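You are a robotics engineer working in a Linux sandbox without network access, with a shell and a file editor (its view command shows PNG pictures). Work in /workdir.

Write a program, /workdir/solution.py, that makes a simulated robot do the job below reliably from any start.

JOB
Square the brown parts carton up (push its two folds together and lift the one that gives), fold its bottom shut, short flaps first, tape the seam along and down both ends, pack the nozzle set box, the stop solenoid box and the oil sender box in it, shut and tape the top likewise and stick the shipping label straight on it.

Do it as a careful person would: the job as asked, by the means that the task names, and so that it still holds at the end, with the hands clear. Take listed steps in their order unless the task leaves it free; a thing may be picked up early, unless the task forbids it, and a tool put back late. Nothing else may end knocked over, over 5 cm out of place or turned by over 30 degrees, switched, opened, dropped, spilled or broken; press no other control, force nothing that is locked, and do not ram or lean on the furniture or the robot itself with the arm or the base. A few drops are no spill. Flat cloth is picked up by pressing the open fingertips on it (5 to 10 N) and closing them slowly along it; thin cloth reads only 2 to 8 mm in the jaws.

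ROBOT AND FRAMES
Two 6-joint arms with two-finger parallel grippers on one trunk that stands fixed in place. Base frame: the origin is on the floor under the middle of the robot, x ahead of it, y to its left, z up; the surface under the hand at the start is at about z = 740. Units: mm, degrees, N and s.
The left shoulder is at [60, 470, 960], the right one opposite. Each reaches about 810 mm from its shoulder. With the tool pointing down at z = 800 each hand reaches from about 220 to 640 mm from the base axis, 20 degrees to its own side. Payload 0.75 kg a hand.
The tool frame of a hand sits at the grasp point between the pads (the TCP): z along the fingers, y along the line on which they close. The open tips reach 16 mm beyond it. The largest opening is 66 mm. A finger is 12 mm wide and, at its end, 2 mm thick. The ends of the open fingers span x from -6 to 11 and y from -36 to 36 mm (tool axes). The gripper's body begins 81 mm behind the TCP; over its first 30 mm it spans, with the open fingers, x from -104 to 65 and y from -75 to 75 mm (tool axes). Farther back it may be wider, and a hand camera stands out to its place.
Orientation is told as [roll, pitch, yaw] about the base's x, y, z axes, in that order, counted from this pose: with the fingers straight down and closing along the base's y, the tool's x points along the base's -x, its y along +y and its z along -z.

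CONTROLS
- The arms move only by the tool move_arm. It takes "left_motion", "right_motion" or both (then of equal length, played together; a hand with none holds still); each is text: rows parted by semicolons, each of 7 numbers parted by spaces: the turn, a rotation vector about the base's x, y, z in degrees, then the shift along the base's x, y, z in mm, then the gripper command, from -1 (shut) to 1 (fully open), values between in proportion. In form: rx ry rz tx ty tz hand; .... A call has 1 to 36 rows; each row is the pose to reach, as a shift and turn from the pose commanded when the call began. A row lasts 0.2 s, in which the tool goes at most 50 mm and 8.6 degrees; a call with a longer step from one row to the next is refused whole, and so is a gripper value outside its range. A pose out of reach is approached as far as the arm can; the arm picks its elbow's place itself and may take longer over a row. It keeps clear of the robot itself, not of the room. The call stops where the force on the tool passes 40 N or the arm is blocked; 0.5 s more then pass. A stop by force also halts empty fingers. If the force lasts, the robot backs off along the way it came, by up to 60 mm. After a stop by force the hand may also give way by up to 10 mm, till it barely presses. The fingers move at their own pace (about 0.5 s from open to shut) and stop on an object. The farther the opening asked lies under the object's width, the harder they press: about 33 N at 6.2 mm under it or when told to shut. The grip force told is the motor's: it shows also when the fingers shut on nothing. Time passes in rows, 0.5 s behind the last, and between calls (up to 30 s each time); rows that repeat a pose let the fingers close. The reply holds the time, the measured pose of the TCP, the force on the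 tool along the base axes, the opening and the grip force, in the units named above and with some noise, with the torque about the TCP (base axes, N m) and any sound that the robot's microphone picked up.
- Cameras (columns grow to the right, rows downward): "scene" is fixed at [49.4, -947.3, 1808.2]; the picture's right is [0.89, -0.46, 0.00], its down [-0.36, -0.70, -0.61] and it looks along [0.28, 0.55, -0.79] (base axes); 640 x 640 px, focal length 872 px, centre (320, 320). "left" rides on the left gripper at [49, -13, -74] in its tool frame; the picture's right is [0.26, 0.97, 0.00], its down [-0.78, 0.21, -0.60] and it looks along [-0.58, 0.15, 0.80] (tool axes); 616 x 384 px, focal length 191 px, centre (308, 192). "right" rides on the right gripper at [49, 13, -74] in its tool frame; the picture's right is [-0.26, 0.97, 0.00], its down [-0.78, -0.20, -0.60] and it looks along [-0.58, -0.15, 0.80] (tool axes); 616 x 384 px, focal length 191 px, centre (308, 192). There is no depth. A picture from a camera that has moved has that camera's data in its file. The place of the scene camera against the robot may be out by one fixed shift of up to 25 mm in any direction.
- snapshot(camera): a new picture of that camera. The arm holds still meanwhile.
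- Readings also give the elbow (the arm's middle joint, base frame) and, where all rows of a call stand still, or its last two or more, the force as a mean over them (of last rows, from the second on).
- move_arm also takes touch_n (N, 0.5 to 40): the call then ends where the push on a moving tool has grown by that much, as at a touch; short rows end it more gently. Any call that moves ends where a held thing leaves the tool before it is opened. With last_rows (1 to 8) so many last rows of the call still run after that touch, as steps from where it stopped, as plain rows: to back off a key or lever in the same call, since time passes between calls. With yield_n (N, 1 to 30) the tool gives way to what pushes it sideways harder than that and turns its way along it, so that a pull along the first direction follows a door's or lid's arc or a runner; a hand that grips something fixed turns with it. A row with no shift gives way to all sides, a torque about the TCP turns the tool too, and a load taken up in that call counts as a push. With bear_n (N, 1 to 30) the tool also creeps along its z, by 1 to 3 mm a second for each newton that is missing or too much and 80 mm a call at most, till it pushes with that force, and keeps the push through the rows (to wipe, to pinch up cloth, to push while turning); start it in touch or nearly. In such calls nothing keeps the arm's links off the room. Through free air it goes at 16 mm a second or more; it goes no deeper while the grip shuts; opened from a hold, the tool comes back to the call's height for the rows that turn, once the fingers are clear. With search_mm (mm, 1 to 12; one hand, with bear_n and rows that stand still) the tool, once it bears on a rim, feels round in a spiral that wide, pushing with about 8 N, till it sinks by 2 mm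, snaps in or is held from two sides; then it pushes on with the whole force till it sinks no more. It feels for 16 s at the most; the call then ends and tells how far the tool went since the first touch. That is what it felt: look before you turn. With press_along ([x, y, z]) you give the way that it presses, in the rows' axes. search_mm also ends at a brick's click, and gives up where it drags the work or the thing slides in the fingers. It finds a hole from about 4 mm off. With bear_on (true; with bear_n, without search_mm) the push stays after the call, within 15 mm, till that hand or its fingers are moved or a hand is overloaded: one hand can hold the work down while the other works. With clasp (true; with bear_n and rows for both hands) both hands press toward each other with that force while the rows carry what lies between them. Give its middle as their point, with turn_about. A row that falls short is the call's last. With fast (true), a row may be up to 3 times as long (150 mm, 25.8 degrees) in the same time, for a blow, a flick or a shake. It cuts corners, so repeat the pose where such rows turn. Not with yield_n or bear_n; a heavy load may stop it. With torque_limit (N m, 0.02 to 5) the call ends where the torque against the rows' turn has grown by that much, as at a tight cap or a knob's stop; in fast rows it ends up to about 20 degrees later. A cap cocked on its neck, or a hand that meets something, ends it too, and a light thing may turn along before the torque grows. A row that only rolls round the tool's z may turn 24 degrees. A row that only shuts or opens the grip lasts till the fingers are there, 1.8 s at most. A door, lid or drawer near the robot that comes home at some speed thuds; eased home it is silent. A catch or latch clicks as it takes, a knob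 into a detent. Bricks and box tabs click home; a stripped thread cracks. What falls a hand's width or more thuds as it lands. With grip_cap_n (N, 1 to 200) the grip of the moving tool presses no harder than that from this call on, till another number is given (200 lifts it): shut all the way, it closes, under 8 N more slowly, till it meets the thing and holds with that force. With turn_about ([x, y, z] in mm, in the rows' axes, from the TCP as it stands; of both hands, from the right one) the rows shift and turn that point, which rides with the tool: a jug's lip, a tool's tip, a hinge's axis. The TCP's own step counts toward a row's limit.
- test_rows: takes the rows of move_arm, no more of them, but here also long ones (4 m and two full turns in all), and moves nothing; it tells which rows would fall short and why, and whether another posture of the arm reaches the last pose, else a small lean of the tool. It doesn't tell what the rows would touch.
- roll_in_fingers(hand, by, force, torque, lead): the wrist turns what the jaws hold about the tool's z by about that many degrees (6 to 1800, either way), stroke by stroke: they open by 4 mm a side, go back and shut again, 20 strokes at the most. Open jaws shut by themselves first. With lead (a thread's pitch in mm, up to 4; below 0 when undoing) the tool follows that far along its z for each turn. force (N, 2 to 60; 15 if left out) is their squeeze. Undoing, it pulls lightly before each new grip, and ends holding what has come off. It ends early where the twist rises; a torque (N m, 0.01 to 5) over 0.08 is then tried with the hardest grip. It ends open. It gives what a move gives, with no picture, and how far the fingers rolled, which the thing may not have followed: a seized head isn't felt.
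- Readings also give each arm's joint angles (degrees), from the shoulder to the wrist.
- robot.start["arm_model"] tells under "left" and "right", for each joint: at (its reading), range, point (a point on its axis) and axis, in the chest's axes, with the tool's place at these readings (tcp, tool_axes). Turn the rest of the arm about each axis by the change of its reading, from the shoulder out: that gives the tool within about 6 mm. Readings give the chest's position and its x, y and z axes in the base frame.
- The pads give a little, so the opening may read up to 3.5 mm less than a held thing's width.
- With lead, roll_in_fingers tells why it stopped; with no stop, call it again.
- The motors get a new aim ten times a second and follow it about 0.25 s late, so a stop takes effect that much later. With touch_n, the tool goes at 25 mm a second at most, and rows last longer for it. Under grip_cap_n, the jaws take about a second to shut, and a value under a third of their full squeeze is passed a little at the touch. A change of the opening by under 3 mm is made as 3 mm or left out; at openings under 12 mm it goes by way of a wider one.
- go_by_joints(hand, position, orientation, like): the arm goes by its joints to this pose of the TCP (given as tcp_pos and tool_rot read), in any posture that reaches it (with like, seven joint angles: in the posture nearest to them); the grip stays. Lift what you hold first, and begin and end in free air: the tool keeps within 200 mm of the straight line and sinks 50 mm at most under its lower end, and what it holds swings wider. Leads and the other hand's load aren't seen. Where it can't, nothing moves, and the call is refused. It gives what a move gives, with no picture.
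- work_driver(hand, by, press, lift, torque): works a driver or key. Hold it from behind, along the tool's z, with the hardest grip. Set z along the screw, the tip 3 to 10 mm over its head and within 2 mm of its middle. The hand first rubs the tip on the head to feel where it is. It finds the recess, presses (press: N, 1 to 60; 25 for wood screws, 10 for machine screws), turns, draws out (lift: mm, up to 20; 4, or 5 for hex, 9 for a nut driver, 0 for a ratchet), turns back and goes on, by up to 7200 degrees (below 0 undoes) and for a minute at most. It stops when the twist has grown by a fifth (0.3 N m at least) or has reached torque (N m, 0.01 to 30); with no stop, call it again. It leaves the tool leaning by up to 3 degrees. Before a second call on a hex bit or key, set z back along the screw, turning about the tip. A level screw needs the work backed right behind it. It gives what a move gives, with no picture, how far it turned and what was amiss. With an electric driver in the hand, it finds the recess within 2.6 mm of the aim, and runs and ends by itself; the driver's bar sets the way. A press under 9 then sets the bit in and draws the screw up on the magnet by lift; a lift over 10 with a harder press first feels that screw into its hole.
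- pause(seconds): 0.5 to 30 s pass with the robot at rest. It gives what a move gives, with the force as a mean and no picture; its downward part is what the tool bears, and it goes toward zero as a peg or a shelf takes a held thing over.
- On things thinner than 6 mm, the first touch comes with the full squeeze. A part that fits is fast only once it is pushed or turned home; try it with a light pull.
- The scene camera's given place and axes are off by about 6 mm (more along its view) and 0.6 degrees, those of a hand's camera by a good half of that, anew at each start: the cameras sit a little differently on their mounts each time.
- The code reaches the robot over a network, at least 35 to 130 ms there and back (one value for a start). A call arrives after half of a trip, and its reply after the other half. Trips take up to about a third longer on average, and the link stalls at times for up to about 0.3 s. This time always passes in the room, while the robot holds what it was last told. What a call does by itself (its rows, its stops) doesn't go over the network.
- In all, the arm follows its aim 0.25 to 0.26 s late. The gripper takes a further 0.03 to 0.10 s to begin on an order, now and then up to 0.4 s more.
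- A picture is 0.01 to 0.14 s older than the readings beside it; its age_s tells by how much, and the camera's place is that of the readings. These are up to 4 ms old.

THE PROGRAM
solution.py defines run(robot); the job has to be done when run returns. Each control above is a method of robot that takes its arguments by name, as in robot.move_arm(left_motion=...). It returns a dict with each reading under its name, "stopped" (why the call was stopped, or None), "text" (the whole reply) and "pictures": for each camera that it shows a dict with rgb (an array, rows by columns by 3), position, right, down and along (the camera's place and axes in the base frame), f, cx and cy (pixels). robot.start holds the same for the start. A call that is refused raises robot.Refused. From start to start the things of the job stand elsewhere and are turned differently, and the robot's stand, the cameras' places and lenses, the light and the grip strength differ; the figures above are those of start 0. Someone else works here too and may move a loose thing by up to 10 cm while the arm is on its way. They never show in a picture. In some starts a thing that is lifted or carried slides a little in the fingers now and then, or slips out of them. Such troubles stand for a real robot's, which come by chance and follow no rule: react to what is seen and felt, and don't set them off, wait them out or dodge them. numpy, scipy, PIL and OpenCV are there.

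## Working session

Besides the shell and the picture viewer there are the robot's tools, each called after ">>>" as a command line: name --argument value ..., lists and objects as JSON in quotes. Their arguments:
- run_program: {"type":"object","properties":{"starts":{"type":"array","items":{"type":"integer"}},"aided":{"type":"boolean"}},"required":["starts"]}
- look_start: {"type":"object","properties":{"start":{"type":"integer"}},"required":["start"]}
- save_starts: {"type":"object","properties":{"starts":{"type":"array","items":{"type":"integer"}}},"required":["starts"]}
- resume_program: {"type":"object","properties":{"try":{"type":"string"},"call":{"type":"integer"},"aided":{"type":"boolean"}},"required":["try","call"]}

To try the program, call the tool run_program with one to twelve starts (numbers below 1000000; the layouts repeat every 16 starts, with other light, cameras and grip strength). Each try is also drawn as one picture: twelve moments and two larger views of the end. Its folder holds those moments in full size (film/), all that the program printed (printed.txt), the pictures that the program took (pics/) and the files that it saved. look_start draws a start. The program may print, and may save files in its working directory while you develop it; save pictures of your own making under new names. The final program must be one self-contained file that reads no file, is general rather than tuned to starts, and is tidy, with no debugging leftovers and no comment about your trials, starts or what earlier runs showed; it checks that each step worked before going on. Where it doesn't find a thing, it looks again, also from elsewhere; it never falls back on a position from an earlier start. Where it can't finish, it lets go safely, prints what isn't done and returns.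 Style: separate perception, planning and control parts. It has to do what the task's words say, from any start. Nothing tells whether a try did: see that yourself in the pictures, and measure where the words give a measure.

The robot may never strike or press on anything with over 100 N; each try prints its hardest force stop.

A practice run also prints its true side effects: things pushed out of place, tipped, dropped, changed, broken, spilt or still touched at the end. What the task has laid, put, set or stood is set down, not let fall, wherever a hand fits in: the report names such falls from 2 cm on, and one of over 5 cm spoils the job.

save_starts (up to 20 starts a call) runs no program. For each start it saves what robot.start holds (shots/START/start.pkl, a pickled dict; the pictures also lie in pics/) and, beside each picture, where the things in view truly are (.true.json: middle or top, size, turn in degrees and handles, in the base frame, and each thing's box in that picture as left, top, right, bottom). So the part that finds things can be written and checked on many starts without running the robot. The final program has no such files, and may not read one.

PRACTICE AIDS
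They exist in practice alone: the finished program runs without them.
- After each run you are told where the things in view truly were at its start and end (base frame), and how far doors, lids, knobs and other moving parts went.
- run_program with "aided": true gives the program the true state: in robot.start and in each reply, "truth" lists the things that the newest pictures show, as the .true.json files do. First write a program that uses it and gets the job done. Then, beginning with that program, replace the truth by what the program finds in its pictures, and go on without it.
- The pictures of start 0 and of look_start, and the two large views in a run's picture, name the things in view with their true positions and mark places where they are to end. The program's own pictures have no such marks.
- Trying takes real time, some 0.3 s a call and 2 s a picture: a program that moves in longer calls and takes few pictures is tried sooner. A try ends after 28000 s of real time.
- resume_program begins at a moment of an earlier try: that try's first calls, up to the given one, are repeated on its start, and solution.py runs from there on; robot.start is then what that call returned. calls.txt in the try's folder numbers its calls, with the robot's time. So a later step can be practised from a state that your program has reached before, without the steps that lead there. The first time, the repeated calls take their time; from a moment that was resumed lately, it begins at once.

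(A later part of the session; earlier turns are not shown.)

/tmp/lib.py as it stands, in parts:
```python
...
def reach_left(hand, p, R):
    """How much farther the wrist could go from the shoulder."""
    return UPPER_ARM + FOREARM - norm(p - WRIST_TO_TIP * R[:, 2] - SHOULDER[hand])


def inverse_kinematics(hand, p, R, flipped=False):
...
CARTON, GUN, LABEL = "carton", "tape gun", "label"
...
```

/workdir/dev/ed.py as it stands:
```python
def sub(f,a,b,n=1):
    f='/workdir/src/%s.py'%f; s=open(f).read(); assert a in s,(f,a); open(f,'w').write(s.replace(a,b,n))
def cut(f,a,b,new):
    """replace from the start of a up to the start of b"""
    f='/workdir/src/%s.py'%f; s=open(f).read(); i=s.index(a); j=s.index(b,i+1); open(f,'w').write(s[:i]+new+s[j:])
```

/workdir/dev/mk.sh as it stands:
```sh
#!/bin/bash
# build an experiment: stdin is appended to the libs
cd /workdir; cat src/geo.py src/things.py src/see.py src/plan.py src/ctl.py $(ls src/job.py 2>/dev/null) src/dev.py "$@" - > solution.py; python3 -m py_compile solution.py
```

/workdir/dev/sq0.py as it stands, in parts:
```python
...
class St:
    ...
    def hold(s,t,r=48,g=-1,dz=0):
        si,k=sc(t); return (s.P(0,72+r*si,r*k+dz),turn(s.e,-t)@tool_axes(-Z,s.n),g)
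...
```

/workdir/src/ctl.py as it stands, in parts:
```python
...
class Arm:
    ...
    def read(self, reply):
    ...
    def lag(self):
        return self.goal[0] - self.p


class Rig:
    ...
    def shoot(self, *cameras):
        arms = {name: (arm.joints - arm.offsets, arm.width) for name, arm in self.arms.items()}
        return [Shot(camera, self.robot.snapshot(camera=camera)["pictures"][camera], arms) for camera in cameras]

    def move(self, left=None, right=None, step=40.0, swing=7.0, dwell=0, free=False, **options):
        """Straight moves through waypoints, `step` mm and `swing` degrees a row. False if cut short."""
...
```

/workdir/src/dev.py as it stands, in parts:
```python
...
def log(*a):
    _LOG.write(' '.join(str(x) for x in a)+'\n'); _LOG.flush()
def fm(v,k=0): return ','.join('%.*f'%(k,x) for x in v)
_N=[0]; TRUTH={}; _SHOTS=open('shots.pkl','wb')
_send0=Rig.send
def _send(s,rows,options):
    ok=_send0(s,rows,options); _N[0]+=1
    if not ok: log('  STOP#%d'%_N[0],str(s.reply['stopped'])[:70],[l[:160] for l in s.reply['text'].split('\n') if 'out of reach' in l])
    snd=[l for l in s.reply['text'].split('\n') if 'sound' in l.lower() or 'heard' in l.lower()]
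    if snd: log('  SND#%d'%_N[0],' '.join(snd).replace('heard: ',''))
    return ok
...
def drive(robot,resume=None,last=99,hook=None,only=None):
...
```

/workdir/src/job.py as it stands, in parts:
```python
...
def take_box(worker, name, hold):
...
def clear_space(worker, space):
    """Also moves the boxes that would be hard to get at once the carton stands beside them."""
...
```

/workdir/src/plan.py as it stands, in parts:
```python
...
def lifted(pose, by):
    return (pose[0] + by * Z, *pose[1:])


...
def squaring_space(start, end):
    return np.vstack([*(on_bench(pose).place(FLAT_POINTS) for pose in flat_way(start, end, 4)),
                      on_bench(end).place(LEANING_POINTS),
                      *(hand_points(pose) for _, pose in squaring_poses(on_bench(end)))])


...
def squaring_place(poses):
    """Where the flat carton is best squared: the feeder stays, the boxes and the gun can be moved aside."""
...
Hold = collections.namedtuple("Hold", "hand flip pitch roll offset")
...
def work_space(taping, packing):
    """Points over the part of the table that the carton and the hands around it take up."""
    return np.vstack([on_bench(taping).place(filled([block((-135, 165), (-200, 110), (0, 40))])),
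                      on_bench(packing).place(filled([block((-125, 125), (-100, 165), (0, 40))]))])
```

>>> run_program --starts '[29,46,63,50,51,52]' --aided true

```text
start 29: the program ran to its end; ended at 985 s after 609 calls; force stops 0; side effects: none; picture: runs/140_start29/film.png
truly, at the start (base frame, mm): nozzle set box middle [323.0, 403.0, 756.0], turned 137.0 degrees; brown parts carton inside top [322.0, -75.0, 813.0], turned -20.0 degrees; stop solenoid box middle [543.0, 161.0, 762.0], turned -83.0 degrees; oil sender box middle [401.0, 122.0, 760.0], turned 15.0 degrees; shipping label middle [382.0, 253.0, 815.0], turned -98.0 degrees; brown parts carton left bottom flap middle [281.0, -100.0, 748.0], turned to 0.0 degrees (shut 90.0, open 0.0); brown parts carton front bottom flap middle [307.0, -114.0, 742.0], turned to 0.0 degrees (shut 90.0, open 0.0); brown parts carton left wall middle [309.0, -23.0, 748.0], turned to 2.0 degrees (shut 90.0, open 0.0); brown parts carton back bottom flap middle [439.0, -163.0, 751.0], turned to 0.0 degrees (shut 90.0, open 0.0); brown parts carton back wall middle [469.0, -82.0, 751.0], turned to 178.0 degrees (shut 90.0, open 0.0); label feeder middle [414.0, 249.0, 777.0], turned -98.0 degrees; brown parts carton left top flap middle [338.0, 55.0, 748.0], turned to 0.0 degrees (shut 90.0, open 0.0); brown parts carton front top flap middle [367.0, 48.0, 742.0], turned to 0.0 degrees (shut 90.0, open 0.0); brown parts carton back top flap middle [499.0, -1.0, 751.0], turned to 0.0 degrees (shut 90.0, open 0.0); blue tape gun middle [431.0, -341.0, 769.0], turned -10.0 degrees
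truly, at the end (base frame, mm): brown parts carton middle [384.0, -9.0, 792.0], turned -20.0 degrees; shipping label middle [372.0, -46.0, 845.0], turned -111.0 degrees; label feeder middle [414.0, 249.0, 777.0], turned -98.0 degrees; blue tape gun middle [435.0, -337.0, 769.0], turned -10.0 degrees; brown parts carton back top flap middle [352.0, -112.0, 843.0], turned to 89.9 degrees (shut 90.0, open 0.0); brown parts carton back wall middle [340.0, -146.0, 792.0], turned to 92.5 degrees (shut 90.0, open 0.0); brown parts carton right top flap middle [423.0, -102.0, 839.0], turned to 90.0 degrees (shut 90.0, open 0.0); brown parts carton left top flap middle [300.0, -53.0, 839.0], turned to 90.0 degrees (shut 90.0, open 0.0); brown parts carton right wall middle [457.0, -113.0, 792.0], turned to 87.5 degrees (shut 90.0, open 0.0); brown parts carton front top flap middle [372.0, -43.0, 843.0], turned to 90.3 degrees (shut 90.0, open 0.0); brown parts carton left wall middle [266.0, -42.0, 792.0], turned to 87.5 degrees (shut 90.0, open 0.0)
truly, parts that move: brown parts carton left bottom flap turns from 90 (shut) to 0 (open) degrees: 0 at the start, 0 to 172 on the way, 89.7 at the end; brown parts carton front bottom flap turns from 90 (shut) to 0 (open) degrees: 0 at the start, -1.5 to 90.5 on the way, 90 at the end; brown parts carton left wall turns from 90 (shut) to 0 (open) degrees: 2 at the start, 2 to 135 on the way, 87.5 at the end; brown parts carton back bottom flap turns from 90 (shut) to 0 (open) degrees: 0 at the start, -1.5 to 90.5 on the way, 90 at the end; brown parts carton back wall turns from 90 (shut) to 0 (open) degrees: 178 at the start, 45 to 178 on the way, 92.5 at the end; brown parts carton left top flap turns from 90 (shut) to 0 (open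) degrees: 0 at the start, 0 to 135.4 on the way, 90 at the end; brown parts carton front top flap turns from 90 (shut) to 0 (open) degrees: 0 at the start, -110.9 to 90.4 on the way, 90.3 at the end; brown parts carton back top flap turns from 90 (shut) to 0 (open) degrees: 0 at the start, -116 to 90.3 on the way, 89.9 at the end

start 46: the program ran to its end; ended at 986 s after 586 calls; force stops 0; side effects: none; picture: runs/140_start46/film.png
truly, at the start (base frame, mm): brown parts carton middle [485.0, -197.0, 742.0], turned -71.0 degrees; nozzle set box middle [360.0, -23.0, 756.0], turned -163.0 degrees; brown parts carton inside top [443.0, -212.0, 813.0], turned -71.0 degrees; stop solenoid box middle [532.0, 26.0, 762.0], turned -20.0 degrees; oil sender box middle [333.0, 110.0, 760.0], turned -141.0 degrees; shipping label middle [432.0, 165.0, 815.0], turned -108.0 degrees; label feeder middle [463.0, 155.0, 777.0], turned -108.0 degrees; brown parts carton left bottom flap middle [397.0, -196.0, 748.0], turned to 0.0 degrees (shut 90.0, open 0.0); brown parts carton front bottom flap middle [404.0, -226.0, 742.0], turned to 0.0 degrees (shut 90.0, open 0.0); brown parts carton left wall middle [475.0, -169.0, 748.0], turned to 2.0 degrees (shut 90.0, open 0.0); brown parts carton back bottom flap middle [450.0, -358.0, 751.0], turned to 0.0 degrees (shut 90.0, open 0.0); brown parts carton right bottom flap middle [464.0, -385.0, 744.0], turned to -0.0 degrees (shut 90.0, open 0.0); brown parts carton back wall middle [532.0, -329.0, 751.0], turned to 178.0 degrees (shut 90.0, open 0.0); brown parts carton left top flap middle [553.0, -141.0, 748.0], turned to 0.0 degrees (shut 90.0, open 0.0); brown parts carton front top flap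 middle [567.0, -168.0, 742.0], turned to 0.0 degrees (shut 90.0, open 0.0); brown parts carton right wall middle [542.0, -358.0, 744.0], turned to 2.0 degrees (shut 90.0, open 0.0)
truly, at the end (base frame, mm): brown parts carton middle [384.0, -4.0, 792.0], turned -20.0 degrees; shipping label middle [372.0, -39.0, 845.0], turned -110.0 degrees; label feeder middle [463.0, 155.0, 777.0], turned -108.0 degrees; brown parts carton back top flap middle [351.0, -107.0, 843.0], turned to 89.9 degrees (shut 90.0, open 0.0); brown parts carton back wall middle [338.0, -140.0, 792.0], turned to 91.7 degrees (shut 90.0, open 0.0); blue tape gun middle [486.0, -552.0, 769.0], turned 16.0 degrees; brown parts carton right top flap middle [423.0, -96.0, 839.0], turned to 90.0 degrees (shut 90.0, open 0.0); brown parts carton left top flap middle [299.0, -48.0, 839.0], turned to 90.0 degrees (shut 90.0, open 0.0); brown parts carton right wall middle [457.0, -108.0, 792.0], turned to 88.3 degrees (shut 90.0, open 0.0); brown parts carton front top flap middle [372.0, -38.0, 843.0], turned to 90.3 degrees (shut 90.0, open 0.0); brown parts carton left wall middle [266.0, -37.0, 792.0], turned to 88.3 degrees (shut 90.0, open 0.0)
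truly, parts that move: brown parts carton left bottom flap turns from 90 (shut) to 0 (open) degrees: 0 at the start, 0 to 172 on the way, 89.7 at the end; brown parts carton front bottom flap turns from 90 (shut) to 0 (open) degrees: 0 at the start, -1.5 to 90.8 on the way, 90 at the end; brown parts carton left wall turns from 90 (shut) to 0 (open) degrees: 2 at the start, 2 to 135 on the way, 88.3 at the end; brown parts carton back bottom flap turns from 90 (shut) to 0 (open) degrees: 0 at the start, -1.5 to 90.8 on the way, 90 at the end; brown parts carton right bottom flap turns from 90 (shut) to 0 (open) degrees: -0 at the start, -0 to 172 on the way, 89.7 at the end; brown parts carton back wall turns from 90 (shut) to 0 (open) degrees: 178 at the start, 45 to 178 on the way, 91.7 at the end; brown parts carton left top flap turns from 90 (shut) to 0 (open) degrees: 0 at the start, 0 to 135.2 on the way, 90 at the end; brown parts carton front top flap turns from 90 (shut) to 0 (open) degrees: 0 at the start, -113.2 to 90.5 on the way, 90.3 at the end

start 63: the program ran to its end; ended at 970 s after 590 calls; force stops 0; side effects: none; picture: runs/140_start63/film.png
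truly, at the start (base frame, mm): brown parts carton middle [409.0, -259.0, 742.0], turned -85.0 degrees; nozzle set box middle [376.0, 8.0, 756.0], turned 160.0 degrees; brown parts carton inside top [365.0, -263.0, 813.0], turned -85.0 degrees; stop solenoid box middle [298.0, -121.0, 762.0], turned -98.0 degrees; oil sender box middle [360.0, 147.0, 760.0], turned 133.0 degrees; shipping label middle [523.0, 23.0, 815.0], turned -91.0 degrees; brown parts carton back wall middle [421.0, -398.0, 751.0], turned to 178.0 degrees (shut 90.0, open 0.0); brown parts carton back top flap middle [507.0, -391.0, 751.0], turned to 0.0 degrees (shut 90.0, open 0.0); brown parts carton right wall middle [424.0, -429.0, 744.0], turned to 2.0 degrees (shut 90.0, open 0.0); brown parts carton right top flap middle [506.0, -421.0, 744.0], turned to -0.0 degrees (shut 90.0, open 0.0); brown parts carton back bottom flap middle [335.0, -406.0, 751.0], turned to 0.0 degrees (shut 90.0, open 0.0); brown parts carton left wall middle [407.0, -229.0, 748.0], turned to 2.0 degrees (shut 90.0, open 0.0); brown parts carton front top flap middle [495.0, -252.0, 742.0], turned to 0.0 degrees (shut 90.0, open 0.0); brown parts carton right bottom flap middle [342.0, -435.0, 744.0], turned to -0.0 degrees (shut 90.0, open 0.0); brown parts carton left top flap middle [489.0, -222.0, 748.0], turned to 0.0 degrees (shut 90.0, open 0.0); brown parts carton front bottom flap middle [323.0, -266.0, 742.0], turned to 0.0 degrees (shut 90.0, open 0.0)
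truly, at the end (base frame, mm): brown parts carton middle [391.0, -13.0, 792.0], turned -22.0 degrees; shipping label middle [379.0, -48.0, 845.0], turned -112.0 degrees; brown parts carton back top flap middle [353.0, -114.0, 843.0], turned to 90.0 degrees (shut 90.0, open 0.0); brown parts carton back wall middle [339.0, -147.0, 792.0], turned to 91.1 degrees (shut 90.0, open 0.0); brown parts carton right top flap middle [426.0, -105.0, 839.0], turned to 90.0 degrees (shut 90.0, open 0.0); brown parts carton left top flap middle [304.0, -54.0, 839.0], turned to 90.0 degrees (shut 90.0, open 0.0); brown parts carton right wall middle [460.0, -118.0, 792.0], turned to 88.9 degrees (shut 90.0, open 0.0); brown parts carton front top flap middle [377.0, -46.0, 843.0], turned to 90.4 degrees (shut 90.0, open 0.0); blue tape gun middle [404.0, -692.0, 769.0], turned 3.0 degrees
truly, parts that move: brown parts carton back wall turns from 90 (shut) to 0 (open) degrees: 178 at the start, 45 to 178 on the way, 91.1 at the end; brown parts carton back top flap turns from 90 (shut) to 0 (open) degrees: 0 at the start, -117 to 90.3 on the way, 90 at the end; brown parts carton right wall turns from 90 (shut) to 0 (open) degrees: 2 at the start, 2 to 135 on the way, 88.9 at the end; brown parts carton right top flap turns from 90 (shut) to 0 (open) degrees: -0 at the start, -0 to 130.2 on the way, 90 at the end; brown parts carton back bottom flap turns from 90 (shut) to 0 (open) degrees: 0 at the start, 0 to 90.7 on the way, 90 at the end; brown parts carton left wall turns from 90 (shut) to 0 (open) degrees: 2 at the start, 2 to 135 on the way, 88.9 at the end; brown parts carton front top flap turns from 90 (shut) to 0 (open) degrees: 0 at the start, -112.4 to 90.4 on the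 way, 90.4 at the end; brown parts carton right bottom flap turns from 90 (shut) to 0 (open) degrees: -0 at the start, -0 to 172 on the way, 89.7 at the end

start 50: the program ran to its end; ended at 849 s after 498 calls; force stops 0; side effects: none; picture: runs/140_start50/film.png
truly, at the start (base frame, mm): brown parts carton middle [390.0, -64.0, 742.0], turned -94.0 degrees; nozzle set box middle [224.0, 260.0, 756.0], turned 66.0 degrees; brown parts carton inside top [346.0, -60.0, 813.0], turned -94.0 degrees; stop solenoid box middle [317.0, 104.0, 762.0], turned -113.0 degrees; oil sender box middle [335.0, 281.0, 760.0], turned -20.0 degrees; shipping label middle [449.0, 228.0, 815.0], turned -58.0 degrees; brown parts carton left bottom flap middle [310.0, -28.0, 748.0], turned to 0.0 degrees (shut 90.0, open 0.0); brown parts carton front bottom flap middle [304.0, -57.0, 742.0], turned to 0.0 degrees (shut 90.0, open 0.0); brown parts carton left wall middle [393.0, -34.0, 748.0], turned to 2.0 degrees (shut 90.0, open 0.0); brown parts carton back bottom flap middle [294.0, -197.0, 751.0], turned to 0.0 degrees (shut 90.0, open 0.0); brown parts carton back wall middle [380.0, -203.0, 751.0], turned to 178.0 degrees (shut 90.0, open 0.0); brown parts carton right bottom flap middle [296.0, -227.0, 744.0], turned to -0.0 degrees (shut 90.0, open 0.0); brown parts carton left top flap middle [475.0, -39.0, 748.0], turned to 0.0 degrees (shut 90.0, open 0.0); label feeder middle [477.0, 245.0, 777.0], turned -58.0 degrees; brown parts carton front top flap middle [476.0, -70.0, 742.0], turned to 0.0 degrees (shut 90.0, open 0.0); brown parts carton right wall middle [378.0, -233.0, 744.0], turned to 2.0 degrees (shut 90.0, open 0.0)
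truly, at the end (base frame, mm): brown parts carton middle [385.0, -4.0, 792.0], turned -20.0 degrees; shipping label middle [377.0, -39.0, 845.0], turned -112.0 degrees; blue tape gun middle [412.0, -513.0, 769.0], turned 28.0 degrees; label feeder middle [477.0, 245.0, 777.0], turned -58.0 degrees; brown parts carton back top flap middle [352.0, -107.0, 843.0], turned to 89.9 degrees (shut 90.0, open 0.0); brown parts carton back wall middle [340.0, -141.0, 792.0], turned to 91.7 degrees (shut 90.0, open 0.0); brown parts carton right top flap middle [424.0, -96.0, 839.0], turned to 90.0 degrees (shut 90.0, open 0.0); brown parts carton left top flap middle [301.0, -49.0, 839.0], turned to 90.0 degrees (shut 90.0, open 0.0); brown parts carton right wall middle [458.0, -107.0, 792.0], turned to 88.3 degrees (shut 90.0, open 0.0); brown parts carton front top flap middle [373.0, -38.0, 843.0], turned to 90.3 degrees (shut 90.0, open 0.0); brown parts carton left wall middle [267.0, -38.0, 792.0], turned to 88.3 degrees (shut 90.0, open 0.0)
truly, parts that move: brown parts carton left bottom flap turns from 90 (shut) to 0 (open) degrees: 0 at the start, 0 to 172 on the way, 89.7 at the end; brown parts carton front bottom flap turns from 90 (shut) to 0 (open) degrees: 0 at the start, -1.5 to 90.6 on the way, 90 at the end; brown parts carton left wall turns from 90 (shut) to 0 (open) degrees: 2 at the start, 2 to 135 on the way, 88.3 at the end; brown parts carton back bottom flap turns from 90 (shut) to 0 (open) degrees: 0 at the start, -1.5 to 90.6 on the way, 90 at the end; brown parts carton back wall turns from 90 (shut) to 0 (open) degrees: 178 at the start, 45 to 178 on the way, 91.7 at the end; brown parts carton right bottom flap turns from 90 (shut) to 0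 (open) degrees: -0 at the start, -0 to 172 on the way, 89.7 at the end; brown parts carton left top flap turns from 90 (shut) to 0 (open) degrees: 0 at the start, 0 to 137.4 on the way, 90 at the end; brown parts carton front top flap turns from 90 (shut) to 0 (open) degrees: 0 at the start, -115.5 to 90.7 on the way, 90.3 at the end

start 51: the program ran to its end; ended at 826 s after 500 calls; force stops 0; side effects: none; picture: runs/140_start51/film.png
truly, at the start (base frame, mm): brown parts carton middle [437.0, -37.0, 742.0], turned -67.0 degrees; nozzle set box middle [332.0, 293.0, 756.0], turned 116.0 degrees; brown parts carton inside top [396.0, -55.0, 813.0], turned -67.0 degrees; stop solenoid box middle [436.0, 280.0, 762.0], turned -118.0 degrees; oil sender box middle [577.0, 84.0, 760.0], turned 177.0 degrees; shipping label middle [570.0, 246.0, 815.0], turned -113.0 degrees; brown parts carton left bottom flap middle [349.0, -43.0, 748.0], turned to 0.0 degrees (shut 90.0, open 0.0); brown parts carton front bottom flap middle [357.0, -72.0, 742.0], turned to 0.0 degrees (shut 90.0, open 0.0); brown parts carton left wall middle [425.0, -10.0, 748.0], turned to 2.0 degrees (shut 90.0, open 0.0); label feeder middle [601.0, 233.0, 777.0], turned -113.0 degrees; brown parts carton back bottom flap middle [413.0, -200.0, 751.0], turned to 0.0 degrees (shut 90.0, open 0.0); brown parts carton back wall middle [492.0, -166.0, 751.0], turned to 178.0 degrees (shut 90.0, open 0.0); brown parts carton left top flap middle [500.0, 23.0, 748.0], turned to 0.0 degrees (shut 90.0, open 0.0); brown parts carton front top flap middle [516.0, -3.0, 742.0], turned to 0.0 degrees (shut 90.0, open 0.0); brown parts carton back top flap middle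 [571.0, -131.0, 751.0], turned to 0.0 degrees (shut 90.0, open 0.0); blue tape gun middle [439.0, -383.0, 769.0], turned -1.0 degrees
truly, at the end (base frame, mm): brown parts carton middle [391.0, 0.0, 792.0], turned -19.0 degrees; shipping label middle [380.0, -37.0, 845.0], turned -110.0 degrees; blue tape gun middle [457.0, -381.0, 769.0], turned -5.0 degrees; brown parts carton back top flap middle [356.0, -102.0, 843.0], turned to 90.0 degrees (shut 90.0, open 0.0); brown parts carton back wall middle [344.0, -135.0, 792.0], turned to 89.8 degrees (shut 90.0, open 0.0); brown parts carton right top flap middle [431.0, -89.0, 839.0], turned to 90.0 degrees (shut 90.0, open 0.0); brown parts carton left top flap middle [305.0, -46.0, 839.0], turned to 90.0 degrees (shut 90.0, open 0.0); label feeder middle [601.0, 233.0, 777.0], turned -113.0 degrees; brown parts carton right wall middle [464.0, -101.0, 792.0], turned to 90.2 degrees (shut 90.0, open 0.0); brown parts carton front top flap middle [380.0, -34.0, 843.0], turned to 90.3 degrees (shut 90.0, open 0.0); brown parts carton left wall middle [271.0, -35.0, 792.0], turned to 90.2 degrees (shut 90.0, open 0.0)
truly, parts that move: brown parts carton left bottom flap turns from 90 (shut) to 0 (open) degrees: 0 at the start, 0 to 172 on the way, 89.9 at the end; brown parts carton front bottom flap turns from 90 (shut) to 0 (open) degrees: 0 at the start, 0 to 90.7 on the way, 90.1 at the end; brown parts carton left wall turns from 90 (shut) to 0 (open) degrees: 2 at the start, 2 to 135 on the way, 90.2 at the end; brown parts carton back bottom flap turns from 90 (shut) to 0 (open) degrees: 0 at the start, 0 to 90.7 on the way, 90 at the end; brown parts carton back wall turns from 90 (shut) to 0 (open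) degrees: 178 at the start, 45 to 178 on the way, 89.8 at the end; brown parts carton left top flap turns from 90 (shut) to 0 (open) degrees: 0 at the start, 0 to 133.8 on the way, 90 at the end; brown parts carton front top flap turns from 90 (shut) to 0 (open) degrees: 0 at the start, -116.1 to 90.5 on the way, 90.3 at the end; brown parts carton back top flap turns from 90 (shut) to 0 (open) degrees: 0 at the start, -115.2 to 90.3 on the way, 90 at the end

start 52: the program ran to its end; ended at 858 s after 526 calls; force stops 0; side effects: none; picture: runs/140_start52/film.png
truly, at the start (base frame, mm): brown parts carton middle [409.0, -169.0, 742.0], turned 12.0 degrees; nozzle set box middle [404.0, 92.0, 756.0], turned 170.0 degrees; brown parts carton inside top [418.0, -213.0, 813.0], turned 12.0 degrees; stop solenoid box middle [458.0, 175.0, 762.0], turned 10.0 degrees; oil sender box middle [361.0, 333.0, 760.0], turned -40.0 degrees; shipping label middle [583.0, 225.0, 815.0], turned -80.0 degrees; brown parts carton left wall middle [380.0, -175.0, 748.0], turned to 2.0 degrees (shut 90.0, open 0.0); brown parts carton left top flap middle [363.0, -94.0, 748.0], turned to 0.0 degrees (shut 90.0, open 0.0); brown parts carton front top flap middle [392.0, -84.0, 742.0], turned to 0.0 degrees (shut 90.0, open 0.0); brown parts carton left bottom flap middle [397.0, -256.0, 748.0], turned to 0.0 degrees (shut 90.0, open 0.0); brown parts carton front bottom flap middle [427.0, -253.0, 742.0], turned to 0.0 degrees (shut 90.0, open 0.0); brown parts carton back wall middle [546.0, -140.0, 751.0], turned to 178.0 degrees (shut 90.0, open 0.0); brown parts carton back top flap middle [528.0, -56.0, 751.0], turned to 0.0 degrees (shut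 90.0, open 0.0); brown parts carton back bottom flap middle [564.0, -225.0, 751.0], turned to 0.0 degrees (shut 90.0, open 0.0); label feeder middle [615.0, 231.0, 777.0], turned -80.0 degrees
truly, at the end (base frame, mm): brown parts carton middle [395.0, 1.0, 792.0], turned -19.0 degrees; shipping label middle [386.0, -35.0, 845.0], turned -110.0 degrees; blue tape gun middle [512.0, -455.0, 769.0], turned -13.0 degrees; brown parts carton back top flap middle [365.0, -103.0, 843.0], turned to 90.0 degrees (shut 90.0, open 0.0); brown parts carton back wall middle [353.0, -137.0, 792.0], turned to 92.7 degrees (shut 90.0, open 0.0); brown parts carton right top flap middle [436.0, -91.0, 839.0], turned to 90.0 degrees (shut 90.0, open 0.0); brown parts carton left top flap middle [312.0, -45.0, 839.0], turned to 90.0 degrees (shut 90.0, open 0.0); label feeder middle [615.0, 231.0, 777.0], turned -80.0 degrees; brown parts carton right wall middle [470.0, -102.0, 792.0], turned to 87.3 degrees (shut 90.0, open 0.0); brown parts carton front top flap middle [383.0, -33.0, 843.0], turned to 90.3 degrees (shut 90.0, open 0.0); brown parts carton left wall middle [278.0, -34.0, 792.0], turned to 87.3 degrees (shut 90.0, open 0.0)
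truly, parts that move: brown parts carton left wall turns from 90 (shut) to 0 (open) degrees: 2 at the start, 2 to 135 on the way, 87.3 at the end; brown parts carton left top flap turns from 90 (shut) to 0 (open) degrees: 0 at the start, 0 to 130.5 on the way, 90 at the end; brown parts carton front top flap turns from 90 (shut) to 0 (open) degrees: 0 at the start, -114.6 to 90.7 on the way, 90.3 at the end; brown parts carton left bottom flap turns from 90 (shut) to 0 (open) degrees: 0 at the start, 0 to 172 on the way, 89.7 at the end; brown parts carton front bottom flap turns from 90 (shut) to 0 (open) degrees: 0 at the start, -1.5 to 90.5 on the way, 90.1 at the end; brown parts carton back wall turns from 90 (shut) to 0 (open) degrees: 178 at the start, 45 to 178 on the way, 92.7 at the end; brown parts carton back top flap turns from 90 (shut) to 0 (open) degrees: 0 at the start, -117.4 to 90.4 on the way, 90 at the end; brown parts carton back bottom flap turns from 90 (shut) to 0 (open) degrees: 0 at the start, -1.5 to 90.5 on the way, 90 at the end
```

```bash
cd /workdir && for s in 29 46 63 50 51 52; do echo "--- $s $(tail -1 runs/140_start$s/log.txt)"; grep -E "MISHAP|STOP|UNFIN|thud|is_taped|Traceback|SND.*snap|locate tape.*-1 err|# true" runs/140_start$s/log.txt | cut -c1-140; done
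```

```text
--- 29 == ck17 @609 t=984.5 END
  MISHAP#115 the fold doesn't give < square_carton:2116 crack_open:2079
  SND#237 snap
#267 is_taped True 
  STOP#407 stopped in row 11 (left hand): the held thing left the tool; the comma []
  STOP#421 stopped in row 11 (left hand): the held thing left the tool; the comma []
  STOP#423 stopped in row 7 (right hand): the held thing left the tool; the comma []
  SND#490 snap
  STOP#496 None ["right hand out of reach, approached as far as the arm can: row 2 (row 2: the arm can't take that pose from this posture; s
#519 is_taped True 
# true 2,27,0 y-2 t0
--- 46 == ck17 @584 t=985.7 END
  MISHAP#46 a hand has run into something < clear_space:2034 move_box:1942
  MISHAP#46 a hand has run into something < hop:1771 rise:1763
  SND#242 rip, snap
#272 is_taped True 
  STOP#287 None ["right hand out of reach, approached as far as the arm can: row 12 (row 12: the arm can't take that pose from this posture;
  STOP#288 None ["right hand out of reach, approached as far as the arm can: row 1 (row 1: the arm can't take that pose from this posture; s
  STOP#410 stopped in row 12 (left hand): the held thing left the tool; the comma []
  STOP#411 stopped in row 5 (right hand): the held thing left the tool; the comma []
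  STOP#424 stopped in row 8 (left hand): the held thing left the tool; the comman []
  SND#494 snap
#523 is_taped True 
# true 0,32,0 y0 t0
--- 63 == ck17 @590 t=969.5 END
  MISHAP#122 the fold doesn't give < square_carton:2116 crack_open:2079
  SND#242 rip, rip, snap
#272 is_taped True 
  STOP#429 stopped in row 3 (left hand): the held thing left the tool; the comman []
  SND#495 rip, snap
#524 is_taped True 
# true 3,36,0 y-1 t0
--- 50 == ck17 @498 t=848.6 END
  SND#166 snap
#196 is_taped True 
  STOP#332 stopped in row 7 (left hand): the held thing left the tool; the comman []
  SND#396 snap
#425 is_taped True 
  STOP#470 None ["left hand out of reach, approached as far as the arm can: row 11 (row 11: the arm can't take that pose from this posture; 
# true -2,35,0 y-3 t0
--- 51 == ck17 @500 t=826.3 END
  SND#182 snap
#212 is_taped True 
  STOP#227 None ["right hand out of reach, approached as far as the arm can: row 13 (row 13: the arm can't take that pose from this posture;
  SND#410 rip, snap
#439 is_taped True 
# true 6,37,0 y-1 t0
--- 52 == ck17 @526 t=857.9 END
  SND#181 snap
#217 is_taped True 
  STOP#357 stopped in row 12 (left hand): the held thing left the tool; the comma []
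  STOP#358 stopped in row 4 (right hand): the held thing left the tool; the comma []
  SND#423 snap
#458 is_taped True 
# true 8,38,0 y-1 t0
```

```bash
cd /workdir && sed -n 1,22p runs/140_start46/log.txt | cut -c1-220; sed -n 40,50p runs/140_start46/calls.txt | cut -c1-260; sed -n '/^# Planning: moving the boxes/,/^# Planning: flaps/p' src/plan.py
```

```text
== ck0 @0 t=0.0 survey
# car 486,-194,-70 err 1,3,1 | tap 470,-549,19 err 0,3,2 | lab 432,170,-17 err 0,5,1 | noz 361,-20,17 err 1,3,0 | sto 533,31,160 err 1,5,-0 | oil 333,115,40 err -0,5,1 | 362,-68,-20 336,-10,-20
== ck1 @20 t=13.0 square_carton
#20 plan_carry oil 333,115,40 to 310,240,45
#24 glance oil left 333,115,39 err 0,5,0
#29 take_box oil l/0/0/0/0 w39
#39 locate oil 311,239,46 err 0,0,2
#39 plan_carry stop 533,31,160 to 580,270,-180
#43 glance stop left 534,32,160 err 2,6,0
#46 take_box stop l/0/-30/0/-17 w50
  MISHAP#46 a hand has run into something < clear_space:2034 move_box:1942
  MISHAP#46 a hand has run into something < hop:1771 rise:1763
#55 locate stop 511,49,-15 err 1,3,-0
#55 plan_carry stop 511,49,-15 to 580,270,0
#59 glance stop left 512,51,-15 err 2,5,0
#62 take_box stop l/180/-15/0/-17 w50
#72 locate stop 578,270,180 err 1,3,-0
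#72 plan_carry nozzle 361,-20,17 to 400,300,0
#76 glance nozzle left 363,-18,17 err 3,5,-0
#82 take_box nozzle l/0/15/0/0 w40
#92 locate nozzle 399,298,-0 err 1,2,-0
#96 glance carton right 488,-194,-71 err 3,3,0
40 52.3 s move_arm
41 53.6 s move_arm
42 53.7 s snapshot
43 53.8 s snapshot
44 54.9 s move_arm
45 56.1 s move_arm
46 57.8 s move_arm
47 59.6 s move_arm
48 61.1 s move_arm
49 62.3 s move_arm
50 64.1 s move_arm
# Planning: moving the boxes
# ======================================================================================

Hold = collections.namedtuple("Hold", "hand flip pitch roll offset")
ROLLS = (0, -9, 9, -18, 18)


def box_grip(name, pose, hold, back=0.0, lift=0.0, opening=FULL_OPENING):
    """The hand astride a box, or `back` from there along the fingers."""
    width, height = BOXES[name][2:]
    R = turn(Z, pose[2] + hold.flip) @ turn(X, hold.roll) @ facing(0, hold.pitch)
    along = hold.offset * np.sign(cos(hold.flip))
    return on_bench(pose).at(along, 0, height - 0.4 * width + lift) - back * R[:, 2], R, opening


def box_points(name, pose, lift=0.0):
    return filled([box_model(name)(pose)[0][1]]) + lift * Z


def grip_cost(name, pose, hold, room):
    grips = [box_grip(name, pose, hold, back) for back in (0, 40, 85)]
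    cost = strain(hold.hand, grips[0]) + strain(hold.hand, grips[1]) / 2
    if cost > 90:
        return 4 * cost
    points = np.vstack([hand_points(grip) for grip in grips])
    return cost + 7 * crowding(points, room, 10) + 3 * max(0.0, TABLE + 4 - points[:, 2].min())


def holds_for(name, pose, room, hand):
    """For each way round, the best hold on a box, with its cost."""
    def skew(hold):
        twist = abs(wrap(hold.flip, 180))
        span = width / (cos(twist) * cos(hold.roll)) + 12 * sin(twist)
        return 0.15 * abs(hold.pitch) + 0.7 * abs(hold.roll) + 0.2 * abs(hold.offset) + 0.5 * twist + 4 * max(0.0, span - 55)

    length, width = BOXES[name][1:3]
    leans = product((0, -14, 14, -27, 27), range(-45, 46, 15), ROLLS, (0, -length / 5, length / 5))
    return [cheapest([Hold(hand, flip + twist, *rest) for twist, *rest in leans], skew,
                     lambda hold: grip_cost(name, pose, hold, room)) for flip in (0, 180)]


def carrying_places(name, start, end, hold):
    """Poses of a box from start to end, turning the way that the wrist can."""
    joints = [inverse_kinematics(hold.hand, *box_grip(name, pose, hold._replace(roll=0))[:2]) for pose in (start, end)]
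    twist = np.diff([MIRROR[hold.hand] * (q[0] - q[5]) for q in joints])[0]
    change = vec(*(end - start)[:2], twist + wrap(end[2] - start[2] - twist))
    return [start + change * share for share in np.linspace(0, 1, 9)]


def plan_carry(name, start, room, spot_cost):
    """A hold and a spot for a box: what costs least of taking it, carrying it, setting it down and having it there.

    A box that the left hand can't get at is brought to it by the right one."""
    def way_strain(hold, spot):
        places = carrying_places(name, start, vec(*spot), hold)
        return max(strain(hold.hand, box_grip(name, place, hold._replace(roll=0), lift=22)) for place in places)

    @functools.lru_cache(None)
    def cost_there(spot):
        tight = 4 * crowding(box_points(name, spot), room, 22)
        return tight + (100 if tight > 100 else spot_cost(spot) if hand == "left" else packing_hold(name, spot, room)[1])

    holds = {hand: holds_for(name, start, room, hand) for hand in HANDS}
    hand = min(HANDS, key=lambda hand: min(cost for _, cost in holds[hand]) + 25 * (hand == "right"))
    spots = product(range(280, 581, 30), range(-120, 361, 30), range(-180, 180, 45))
    (hold, _), spot = cheapest(product(holds[hand], spots),
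                               lambda o: o[0][1] + 0.02 * norm(start[:2] - o[1][:2]) + 0.02 * abs(wrap(start[2] - o[1][2])),
                               lambda o: way_strain(o[0][0], o[1]),
                               lambda o: grip_cost(name, o[1], o[0][0]._replace(roll=0), room),
                               lambda o: cost_there(o[1]))[0]
    return hold, vec(*spot)


def carrying_way(name, start, end, hold, room):
    """Hand poses from the lift to above the spot, as low as the room allows."""
    places = carrying_places(name, start, end, hold)
    for lift in (22, 65, 100, 205):
        way = [box_grip(name, place, hold._replace(roll=0), lift=lift, opening=0) for place in places]
        points = [box_points(name, place, lift) for place in places] + [hand_points(pose) for pose in way]
        if all(obstacle.distance(np.vstack(points)) > 8 for obstacle in room[2:]):
            break
    return [raised(hold.hand, pose, 0) for pose in way]


def parking_cost(name, space, room):
    """A spot has to be clear of a space, and is the better the more easily the box can be packed from there."""
    def cost(spot):
        overlap = max(0.0, 15 - obstacles_of(name, spot)[0].distance(space))
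        return 6 * overlap + 0.5 * (200 if overlap > 10 else min(200, packing_hold(name, spot, room)[1]))
    return cost


# ======================================================================================
# Planning: flaps. `mouth` is the frame on top of the walls, its x along the seam and away from the robot.
```

```bash
cd /workdir && grep -n "Refused\|refus" runs/140_start46/printed.txt | head; cat dev/sum.py | head -30; ls runs/140_start46/pics | sed -n 14,40p | tr '\n' ' '; grep -B6 -A3 "move_box" runs/122_start37/log.txt | cut -c1-200 | head -40
```

```text
"""Compact summary of the logs of a run number: python3 dev/sum.py 100 [starts] [-from ck] """
import sys,glob,re
a=sys.argv[1:]; lo,hi=0,99
if '-k' in a: i=a.index('-k'); r=a[i+1].split('-'); lo=int(r[0]); hi=int(r[-1]); a=a[:i]+a[i+2:]
brief='-b' in a; a=[x for x in a if x!='-b']
for d in sorted(glob.glob('/workdir/runs/%03d_start*'%int(a[0])),key=lambda d:int(d.split('start')[1])):
    st=d.split('start')[1]
    if len(a)>1 and st not in a[1:]: continue
    out=[]; ck=0; last=''
    for l in open(d+'/log.txt').read().split('\n'):
        if l.startswith('=='): ck=int(l.split()[1][2:]); last=l; 
        if not l.strip() or not lo<=ck<=hi: continue
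        if l.startswith('=='): out.append('\n[%d@%s]'%(ck,l.split()[2][1:])) if not brief else 0; continue
        if 'glance' in l and 'None' not in l: continue
        if brief and l.startswith('#') and not re.search('None|NOT|False|tilt|^# true|is_packed oil',l): continue
        l=re.sub(r"\['heard: (.*)'\]",r'\1',l.strip()).replace('sees_standing ','').replace('find_','').replace('true ','T').replace('stopped in row ','r').replace('the force on the tool passed its limit','force')
        if brief and l.startswith('SND') and not re.search('thud|crack',l): continue
        if l.startswith(('IKWARN','STOP')):
            warn=warn+1 if out and out[-1].startswith(('IKWARN','STOP','[%d]IKWARN'%ck,'[%d]STOP'%ck)) else 0
            if warn>1: continue
            l=l.replace("hand out of reach, approached as far as the arm can",'OOR').replace(' (1 is at the shoulder)','')[:110]
        if l.startswith('SND') and set(re.findall('[a-z]+',l))=={'rip'} and out[-1].startswith('SND'): continue
        out.append(('[%d]'%ck if brief else '')+l[:230]+';')
    print('--- %s'%st,last[3:],' '.join(out))
006_left.png 007_right.json 007_right.png 009_left.json 009_left.png 010_right.json 010_right.png 013_left.json 013_left.png 014_right.json 014_right.png 016_left.json 016_left.png 017_right.json 017_right.png 018_scene.json 018_scene.png 020_left.json 020_left.png 021_right.json 021_right.png 025_left.json 025_left.png 026_scene.json 026_scene.png 042_left.json 042_left.png #20 plan_carry nozzle 346,106,1 to 340,240,0
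#24 glance nozzle left 346,107,1 err 1,3,-0
#27 take_box nozzle l/0/0/0/0 w40
#37 locate nozzle 340,238,0 err 3,-0,0
#37 plan_carry stop 617,77,78 to 400,360,90
#41 glance stop left 620,76,79 err 5,0,1
  MISHAP#44 a finger has landed on the stop solenoid box < move_box:1856 take_box:1829
#53 locate stop 623,71,76 err 2,-1,1
#53 plan_carry stop 623,71,76 to 400,330,45
#57 glance stop left 626,71,76 err 5,-1,1
#63 take_box stop l/194/30/18/0 w58
  MISHAP#63 a hand has run into something < clear_space:1907 move_box:1857
  MISHAP#63 a hand has run into something < hop:1686 rise:1678
#72 locate stop 559,104,86 err 2,-1,-0
#72 plan_carry stop 559,104,86 to 550,120,90
```

```bash
cd /workdir && python3 - <<'EOF'
exec(open('/workdir/dev/ed.py').read())
sub('dev','''    ok=_send0(s,rows,options); _N[0]+=1
''','''    try: ok=_send0(s,rows,options)
    except Mishap as e:
        if 'refused' not in str(e):
            _N[0]+=1; log('  HIT#%d'%_N[0],str(s.reply['stopped'])[:110],*['%s p%s F%s q%s'%(h[0],fm(s.arms[h].p),fm(s.arms[h].force),fm(s.arms[h].joints)) for h in rows])
        raise
    _N[0]+=1
''')
EOF
dev/mk.sh <<'EOF'
def two(w):
    place=squaring_place(w.poses); start=w.poses[CARTON]
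    f0=carrying_way
    def cw(name,a,b,hold,room):
        way=f0(name,a,b,hold,room)
        log('way',*[fm(inverse_kinematics(hold.hand,*p[:2]))+'/%d'%reach_left(hold.hand,*p[:2]) for p in way[::2]],fm(way[0][0]),'now',fm(w.rig.arms[hold.hand].joints))
        return way
    globals()['carrying_way']=cw
    clear_space(w, np.vstack([squaring_space(start, place), work_space(w.taping_place, w.packing_place)]))
def run(robot): drive(robot,resume=('140_start46',1),only=[two])
EOF
```

```text
(no output)
```

>>> resume_program --try "140_start46" --call 20 --aided true

```text
start 46: the program ran to its end; ended at 131 s after 76 calls; force stops 0; side effects: none; picture: runs/141_start46/film.png
truly, at the start (base frame, mm): brown parts carton middle [485.0, -197.0, 742.0], turned -71.0 degrees; nozzle set box middle [360.0, -23.0, 756.0], turned -163.0 degrees; brown parts carton inside top [443.0, -212.0, 813.0], turned -71.0 degrees; stop solenoid box middle [532.0, 26.0, 762.0], turned -20.0 degrees; oil sender box middle [333.0, 110.0, 760.0], turned -141.0 degrees; shipping label middle [432.0, 165.0, 815.0], turned -108.0 degrees; label feeder middle [463.0, 155.0, 777.0], turned -108.0 degrees; brown parts carton left bottom flap middle [397.0, -196.0, 748.0], turned to 0.0 degrees (shut 90.0, open 0.0); brown parts carton front bottom flap middle [404.0, -226.0, 742.0], turned to 0.0 degrees (shut 90.0, open 0.0); brown parts carton left wall middle [475.0, -169.0, 748.0], turned to 2.0 degrees (shut 90.0, open 0.0); brown parts carton back bottom flap middle [450.0, -358.0, 751.0], turned to 0.0 degrees (shut 90.0, open 0.0); brown parts carton right bottom flap middle [464.0, -385.0, 744.0], turned to -0.0 degrees (shut 90.0, open 0.0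); brown parts carton back wall middle [532.0, -329.0, 751.0], turned to 178.0 degrees (shut 90.0, open 0.0); brown parts carton left top flap middle [553.0, -141.0, 748.0], turned to 0.0 degrees (shut 90.0, open 0.0); brown parts carton front top flap middle [567.0, -168.0, 742.0], turned to 0.0 degrees (shut 90.0, open 0.0); brown parts carton right wall middle [542.0, -358.0, 744.0], turned to 2.0 degrees (shut 90.0, open 0.0)
truly, at the end (base frame, mm): nozzle set box middle [398.0, 297.0, 756.0], turned 180.0 degrees; brown parts carton inside top [443.0, -212.0, 813.0], turned -71.0 degrees; stop solenoid box middle [549.0, 265.0, 762.0], turned 43.0 degrees; oil sender box middle [309.0, 237.0, 760.0], turned -136.0 degrees; shipping label middle [432.0, 165.0, 815.0], turned -108.0 degrees; label feeder middle [463.0, 155.0, 777.0], turned -108.0 degrees; brown parts carton left bottom flap middle [397.0, -196.0, 748.0], turned to 0.0 degrees (shut 90.0, open 0.0); brown parts carton left wall middle [475.0, -169.0, 748.0], turned to 2.0 degrees (shut 90.0, open 0.0); brown parts carton left top flap middle [553.0, -141.0, 748.0], turned to 0.0 degrees (shut 90.0, open 0.0); brown parts carton front bottom flap middle [404.0, -226.0, 742.0], turned to 0.0 degrees (shut 90.0, open 0.0); brown parts carton front top flap middle [567.0, -168.0, 742.0], turned to 0.0 degrees (shut 90.0, open 0.0)
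truly, parts that move: brown parts carton left bottom flap turns from 90 (shut) to 0 (open) degrees: 0 at the start, 0 to 0 on the way, 0 at the end; brown parts carton front bottom flap turns from 90 (shut) to 0 (open) degrees: 0 at the start, 0 to 0 on the way, 0 at the end; brown parts carton left wall turns from 90 (shut) to 0 (open) degrees: 2 at the start, 2 to 2 on the way, 2 at the end; brown parts carton back bottom flap turns from 90 (shut) to 0 (open) degrees: 0 at the start, 0 to 0 on the way, 0 at the end; brown parts carton right bottom flap turns from 90 (shut) to 0 (open) degrees: -0 at the start, -0 to -0 on the way, -0 at the end; brown parts carton back wall turns from 90 (shut) to 0 (open) degrees: 178 at the start, 178 to 178 on the way, 178 at the end; brown parts carton left top flap turns from 90 (shut) to 0 (open) degrees: 0 at the start, 0 to 0 on the way, 0 at the end; brown parts carton front top flap turns from 90 (shut) to 0 (open) degrees: 0 at the start, 0 to 0 on the way, 0 at the end
```

```bash
cd /workdir && cut -c1-330 runs/141_start46/log.txt
```

```text
== ck1 @20 t=13.1 two
#20 plan_carry oil 333,115,40 to 310,240,45
#24 glance oil left 333,115,39 err 0,5,0
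#29 take_box oil l/0/0/0/0 w39
way 52,32,95,-0,53,92/155 50,28,103,-0,49,91/183 48,24,110,-0,46,90/211 46,20,117,-0,43,89/237 43,17,123,-0,41,88/263 333,115,786 now 52,35,96,-0,50,93
#39 locate oil 309,238,46 err 0,1,2
#39 plan_carry stop 533,31,160 to 580,270,-180
#43 glance stop left 534,32,160 err 2,6,0
#47 take_box stop l/0/-30/0/-17 w50
way 46,50,51,-16,53,-147/35 42,42,65,-18,47,-144/64 37,37,74,-19,43,-142/89 31,33,81,-20,40,-141/109 25,31,86,-20,37,-142/123 550,26,865 now 46,58,54,-19,42,-142
  MISHAP#47 a hand has run into something < clear_space:2034 move_box:1942
  HIT#48 stopped in row 8 (left hand): the arm was blocked; the commanded pose is now the measured one l p538,47,788 F-6,5,-3 q46,55,54,-16,51,-145
  MISHAP#48 a hand has run into something < hop:1771 rise:1763
  HIT#49 stopped in row 6 (left hand): the arm was blocked; the commanded pose is now the measured one l p536,48,836 F3,-2,-1 q46,54,45,-14,65,-148
#58 locate stop 513,50,172 err 1,4,-1
#58 plan_carry stop 513,50,172 to 550,270,-135
#62 glance stop left 513,51,173 err 1,5,0
#66 take_box stop l/-14/-15/0/-17 w54
way 44,55,37,-6,74,-156/15 40,46,54,-9,67,-146/41 36,41,64,-11,64,-136/62 31,37,71,-13,63,-126/79 26,35,75,-14,63,-118/90 530,49,865 now 44,61,45,-7,60,-155
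#76 locate stop 550,267,44 err 1,2,1
#76 plan_carry nozzle 361,-20,17 to 400,300,0
#80 glance nozzle left 363,-18,17 err 3,5,-0
#86 take_box nozzle l/0/15/0/0 w40
way 64,49,50,-15,79,83/33 59,33,79,-16,64,78/101 52,22,98,-16,53,69/163 43,14,112,-15,45,57/217 31,7,121,-12,39,39/258 363,-18,856 now 64,57,54,-16,67,87
#96 locate nozzle 400,298,-1 err 2,1,-1
== ck2 @96 t=130.8 END
```

```bash
cd /workdir && dev/mk.sh <<'EOF'
def two(w):
    name='stop solenoid box'; hold=Hold('left',0,-30,0,-17)
    take_box(w,name,hold); a=w.left
    w.rig.shoot('scene','left')
    for k in range(9):
        try: w.rig.move(left=lifted(a.goal,12),step=6,dwell=1)
        except Mishap: break
        log(k,'p',fm(a.p),'e',fm(-a.lag()),'F',fm(a.force),'q',fm(a.joints),w.rig.reply['left_moment'],w.rig.reply['t'],w.rig.reply['left_joint angles'][2])
    log(w.rig.reply['text'][:900])
    w.rig.shoot('scene','right')
def run(robot): drive(robot,resume=('140_start46',1),only=[two])
EOF
```

```text
(no output)
```

>>> resume_program --try "140_start46" --call 20 --aided true

```text
start 46: the program ran to its end; ended at 35 s after 21 calls; force stops 0; side effects: pk solenoid is still touched; picture: runs/142_start46/film.png
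truly, at the start (base frame, mm): brown parts carton middle [485.0, -197.0, 742.0], turned -71.0 degrees; nozzle set box middle [360.0, -23.0, 756.0], turned -163.0 degrees; brown parts carton inside top [443.0, -212.0, 813.0], turned -71.0 degrees; stop solenoid box middle [532.0, 26.0, 762.0], turned -20.0 degrees; oil sender box middle [333.0, 110.0, 760.0], turned -141.0 degrees; shipping label middle [432.0, 165.0, 815.0], turned -108.0 degrees; label feeder middle [463.0, 155.0, 777.0], turned -108.0 degrees; brown parts carton left bottom flap middle [397.0, -196.0, 748.0], turned to 0.0 degrees (shut 90.0, open 0.0); brown parts carton front bottom flap middle [404.0, -226.0, 742.0], turned to 0.0 degrees (shut 90.0, open 0.0); brown parts carton left wall middle [475.0, -169.0, 748.0], turned to 2.0 degrees (shut 90.0, open 0.0); brown parts carton back bottom flap middle [450.0, -358.0, 751.0], turned to 0.0 degrees (shut 90.0, open 0.0); brown parts carton right bottom flap middle [464.0, -385.0, 744.0], turned to -0.0 degrees (shut 90.0, open 0.0); brown parts carton back wall middle [532.0, -329.0, 751.0], turned to 178.0 degrees (shut 90.0, open 0.0); brown parts carton left top flap middle [553.0, -141.0, 748.0], turned to 0.0 degrees (shut 90.0, open 0.0); brown parts carton front top flap middle [567.0, -168.0, 742.0], turned to 0.0 degrees (shut 90.0, open 0.0); brown parts carton right wall middle [542.0, -358.0, 744.0], turned to 2.0 degrees (shut 90.0, open 0.0)
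truly, at the end (base frame, mm): brown parts carton middle [485.0, -197.0, 742.0], turned -71.0 degrees; nozzle set box middle [360.0, -23.0, 756.0], turned -163.0 degrees; stop solenoid box middle [532.0, 26.0, 862.0], turned -20.0 degrees; oil sender box middle [333.0, 110.0, 760.0], turned -141.0 degrees; shipping label middle [432.0, 165.0, 815.0], turned -108.0 degrees; label feeder middle [463.0, 155.0, 777.0], turned -108.0 degrees; brown parts carton left top flap middle [553.0, -141.0, 748.0], turned to 0.0 degrees (shut 90.0, open 0.0); brown parts carton front top flap middle [567.0, -168.0, 742.0], turned to 0.0 degrees (shut 90.0, open 0.0); brown parts carton left wall middle [475.0, -169.0, 748.0], turned to 2.0 degrees (shut 90.0, open 0.0); brown parts carton left bottom flap middle [397.0, -196.0, 748.0], turned to 0.0 degrees (shut 90.0, open 0.0); leaflet middle [743.0, -190.0, 873.0], turned -80.0 degrees; brown parts carton front bottom flap middle [404.0, -226.0, 742.0], turned to 0.0 degrees (shut 90.0, open 0.0); brown parts carton back bottom flap middle [450.0, -358.0, 751.0], turned to 0.0 degrees (shut 90.0, open 0.0); brown parts carton right bottom flap middle [464.0, -385.0, 744.0], turned to -0.0 degrees (shut 90.0, open 0.0); blue tape gun middle [470.0, -552.0, 769.0], turned 17.0 degrees; brown parts carton back top flap middle [613.0, -300.0, 751.0], turned to 0.0 degrees (shut 90.0, open 0.0)
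truly, parts that move: brown parts carton left bottom flap turns from 90 (shut) to 0 (open) degrees: 0 at the start, 0 to 0 on the way, 0 at the end; brown parts carton front bottom flap turns from 90 (shut) to 0 (open) degrees: 0 at the start, 0 to 0 on the way, 0 at the end; brown parts carton left wall turns from 90 (shut) to 0 (open) degrees: 2 at the start, 2 to 2 on the way, 2 at the end; brown parts carton back bottom flap turns from 90 (shut) to 0 (open) degrees: 0 at the start, 0 to 0 on the way, 0 at the end; brown parts carton right bottom flap turns from 90 (shut) to 0 (open) degrees: -0 at the start, -0 to -0 on the way, -0 at the end; brown parts carton back wall turns from 90 (shut) to 0 (open) degrees: 178 at the start, 178 to 178 on the way, 178 at the end; brown parts carton left top flap turns from 90 (shut) to 0 (open) degrees: 0 at the start, 0 to 0 on the way, 0 at the end; brown parts carton front top flap turns from 90 (shut) to 0 (open) degrees: 0 at the start, 0 to 0 on the way, 0 at the end
```

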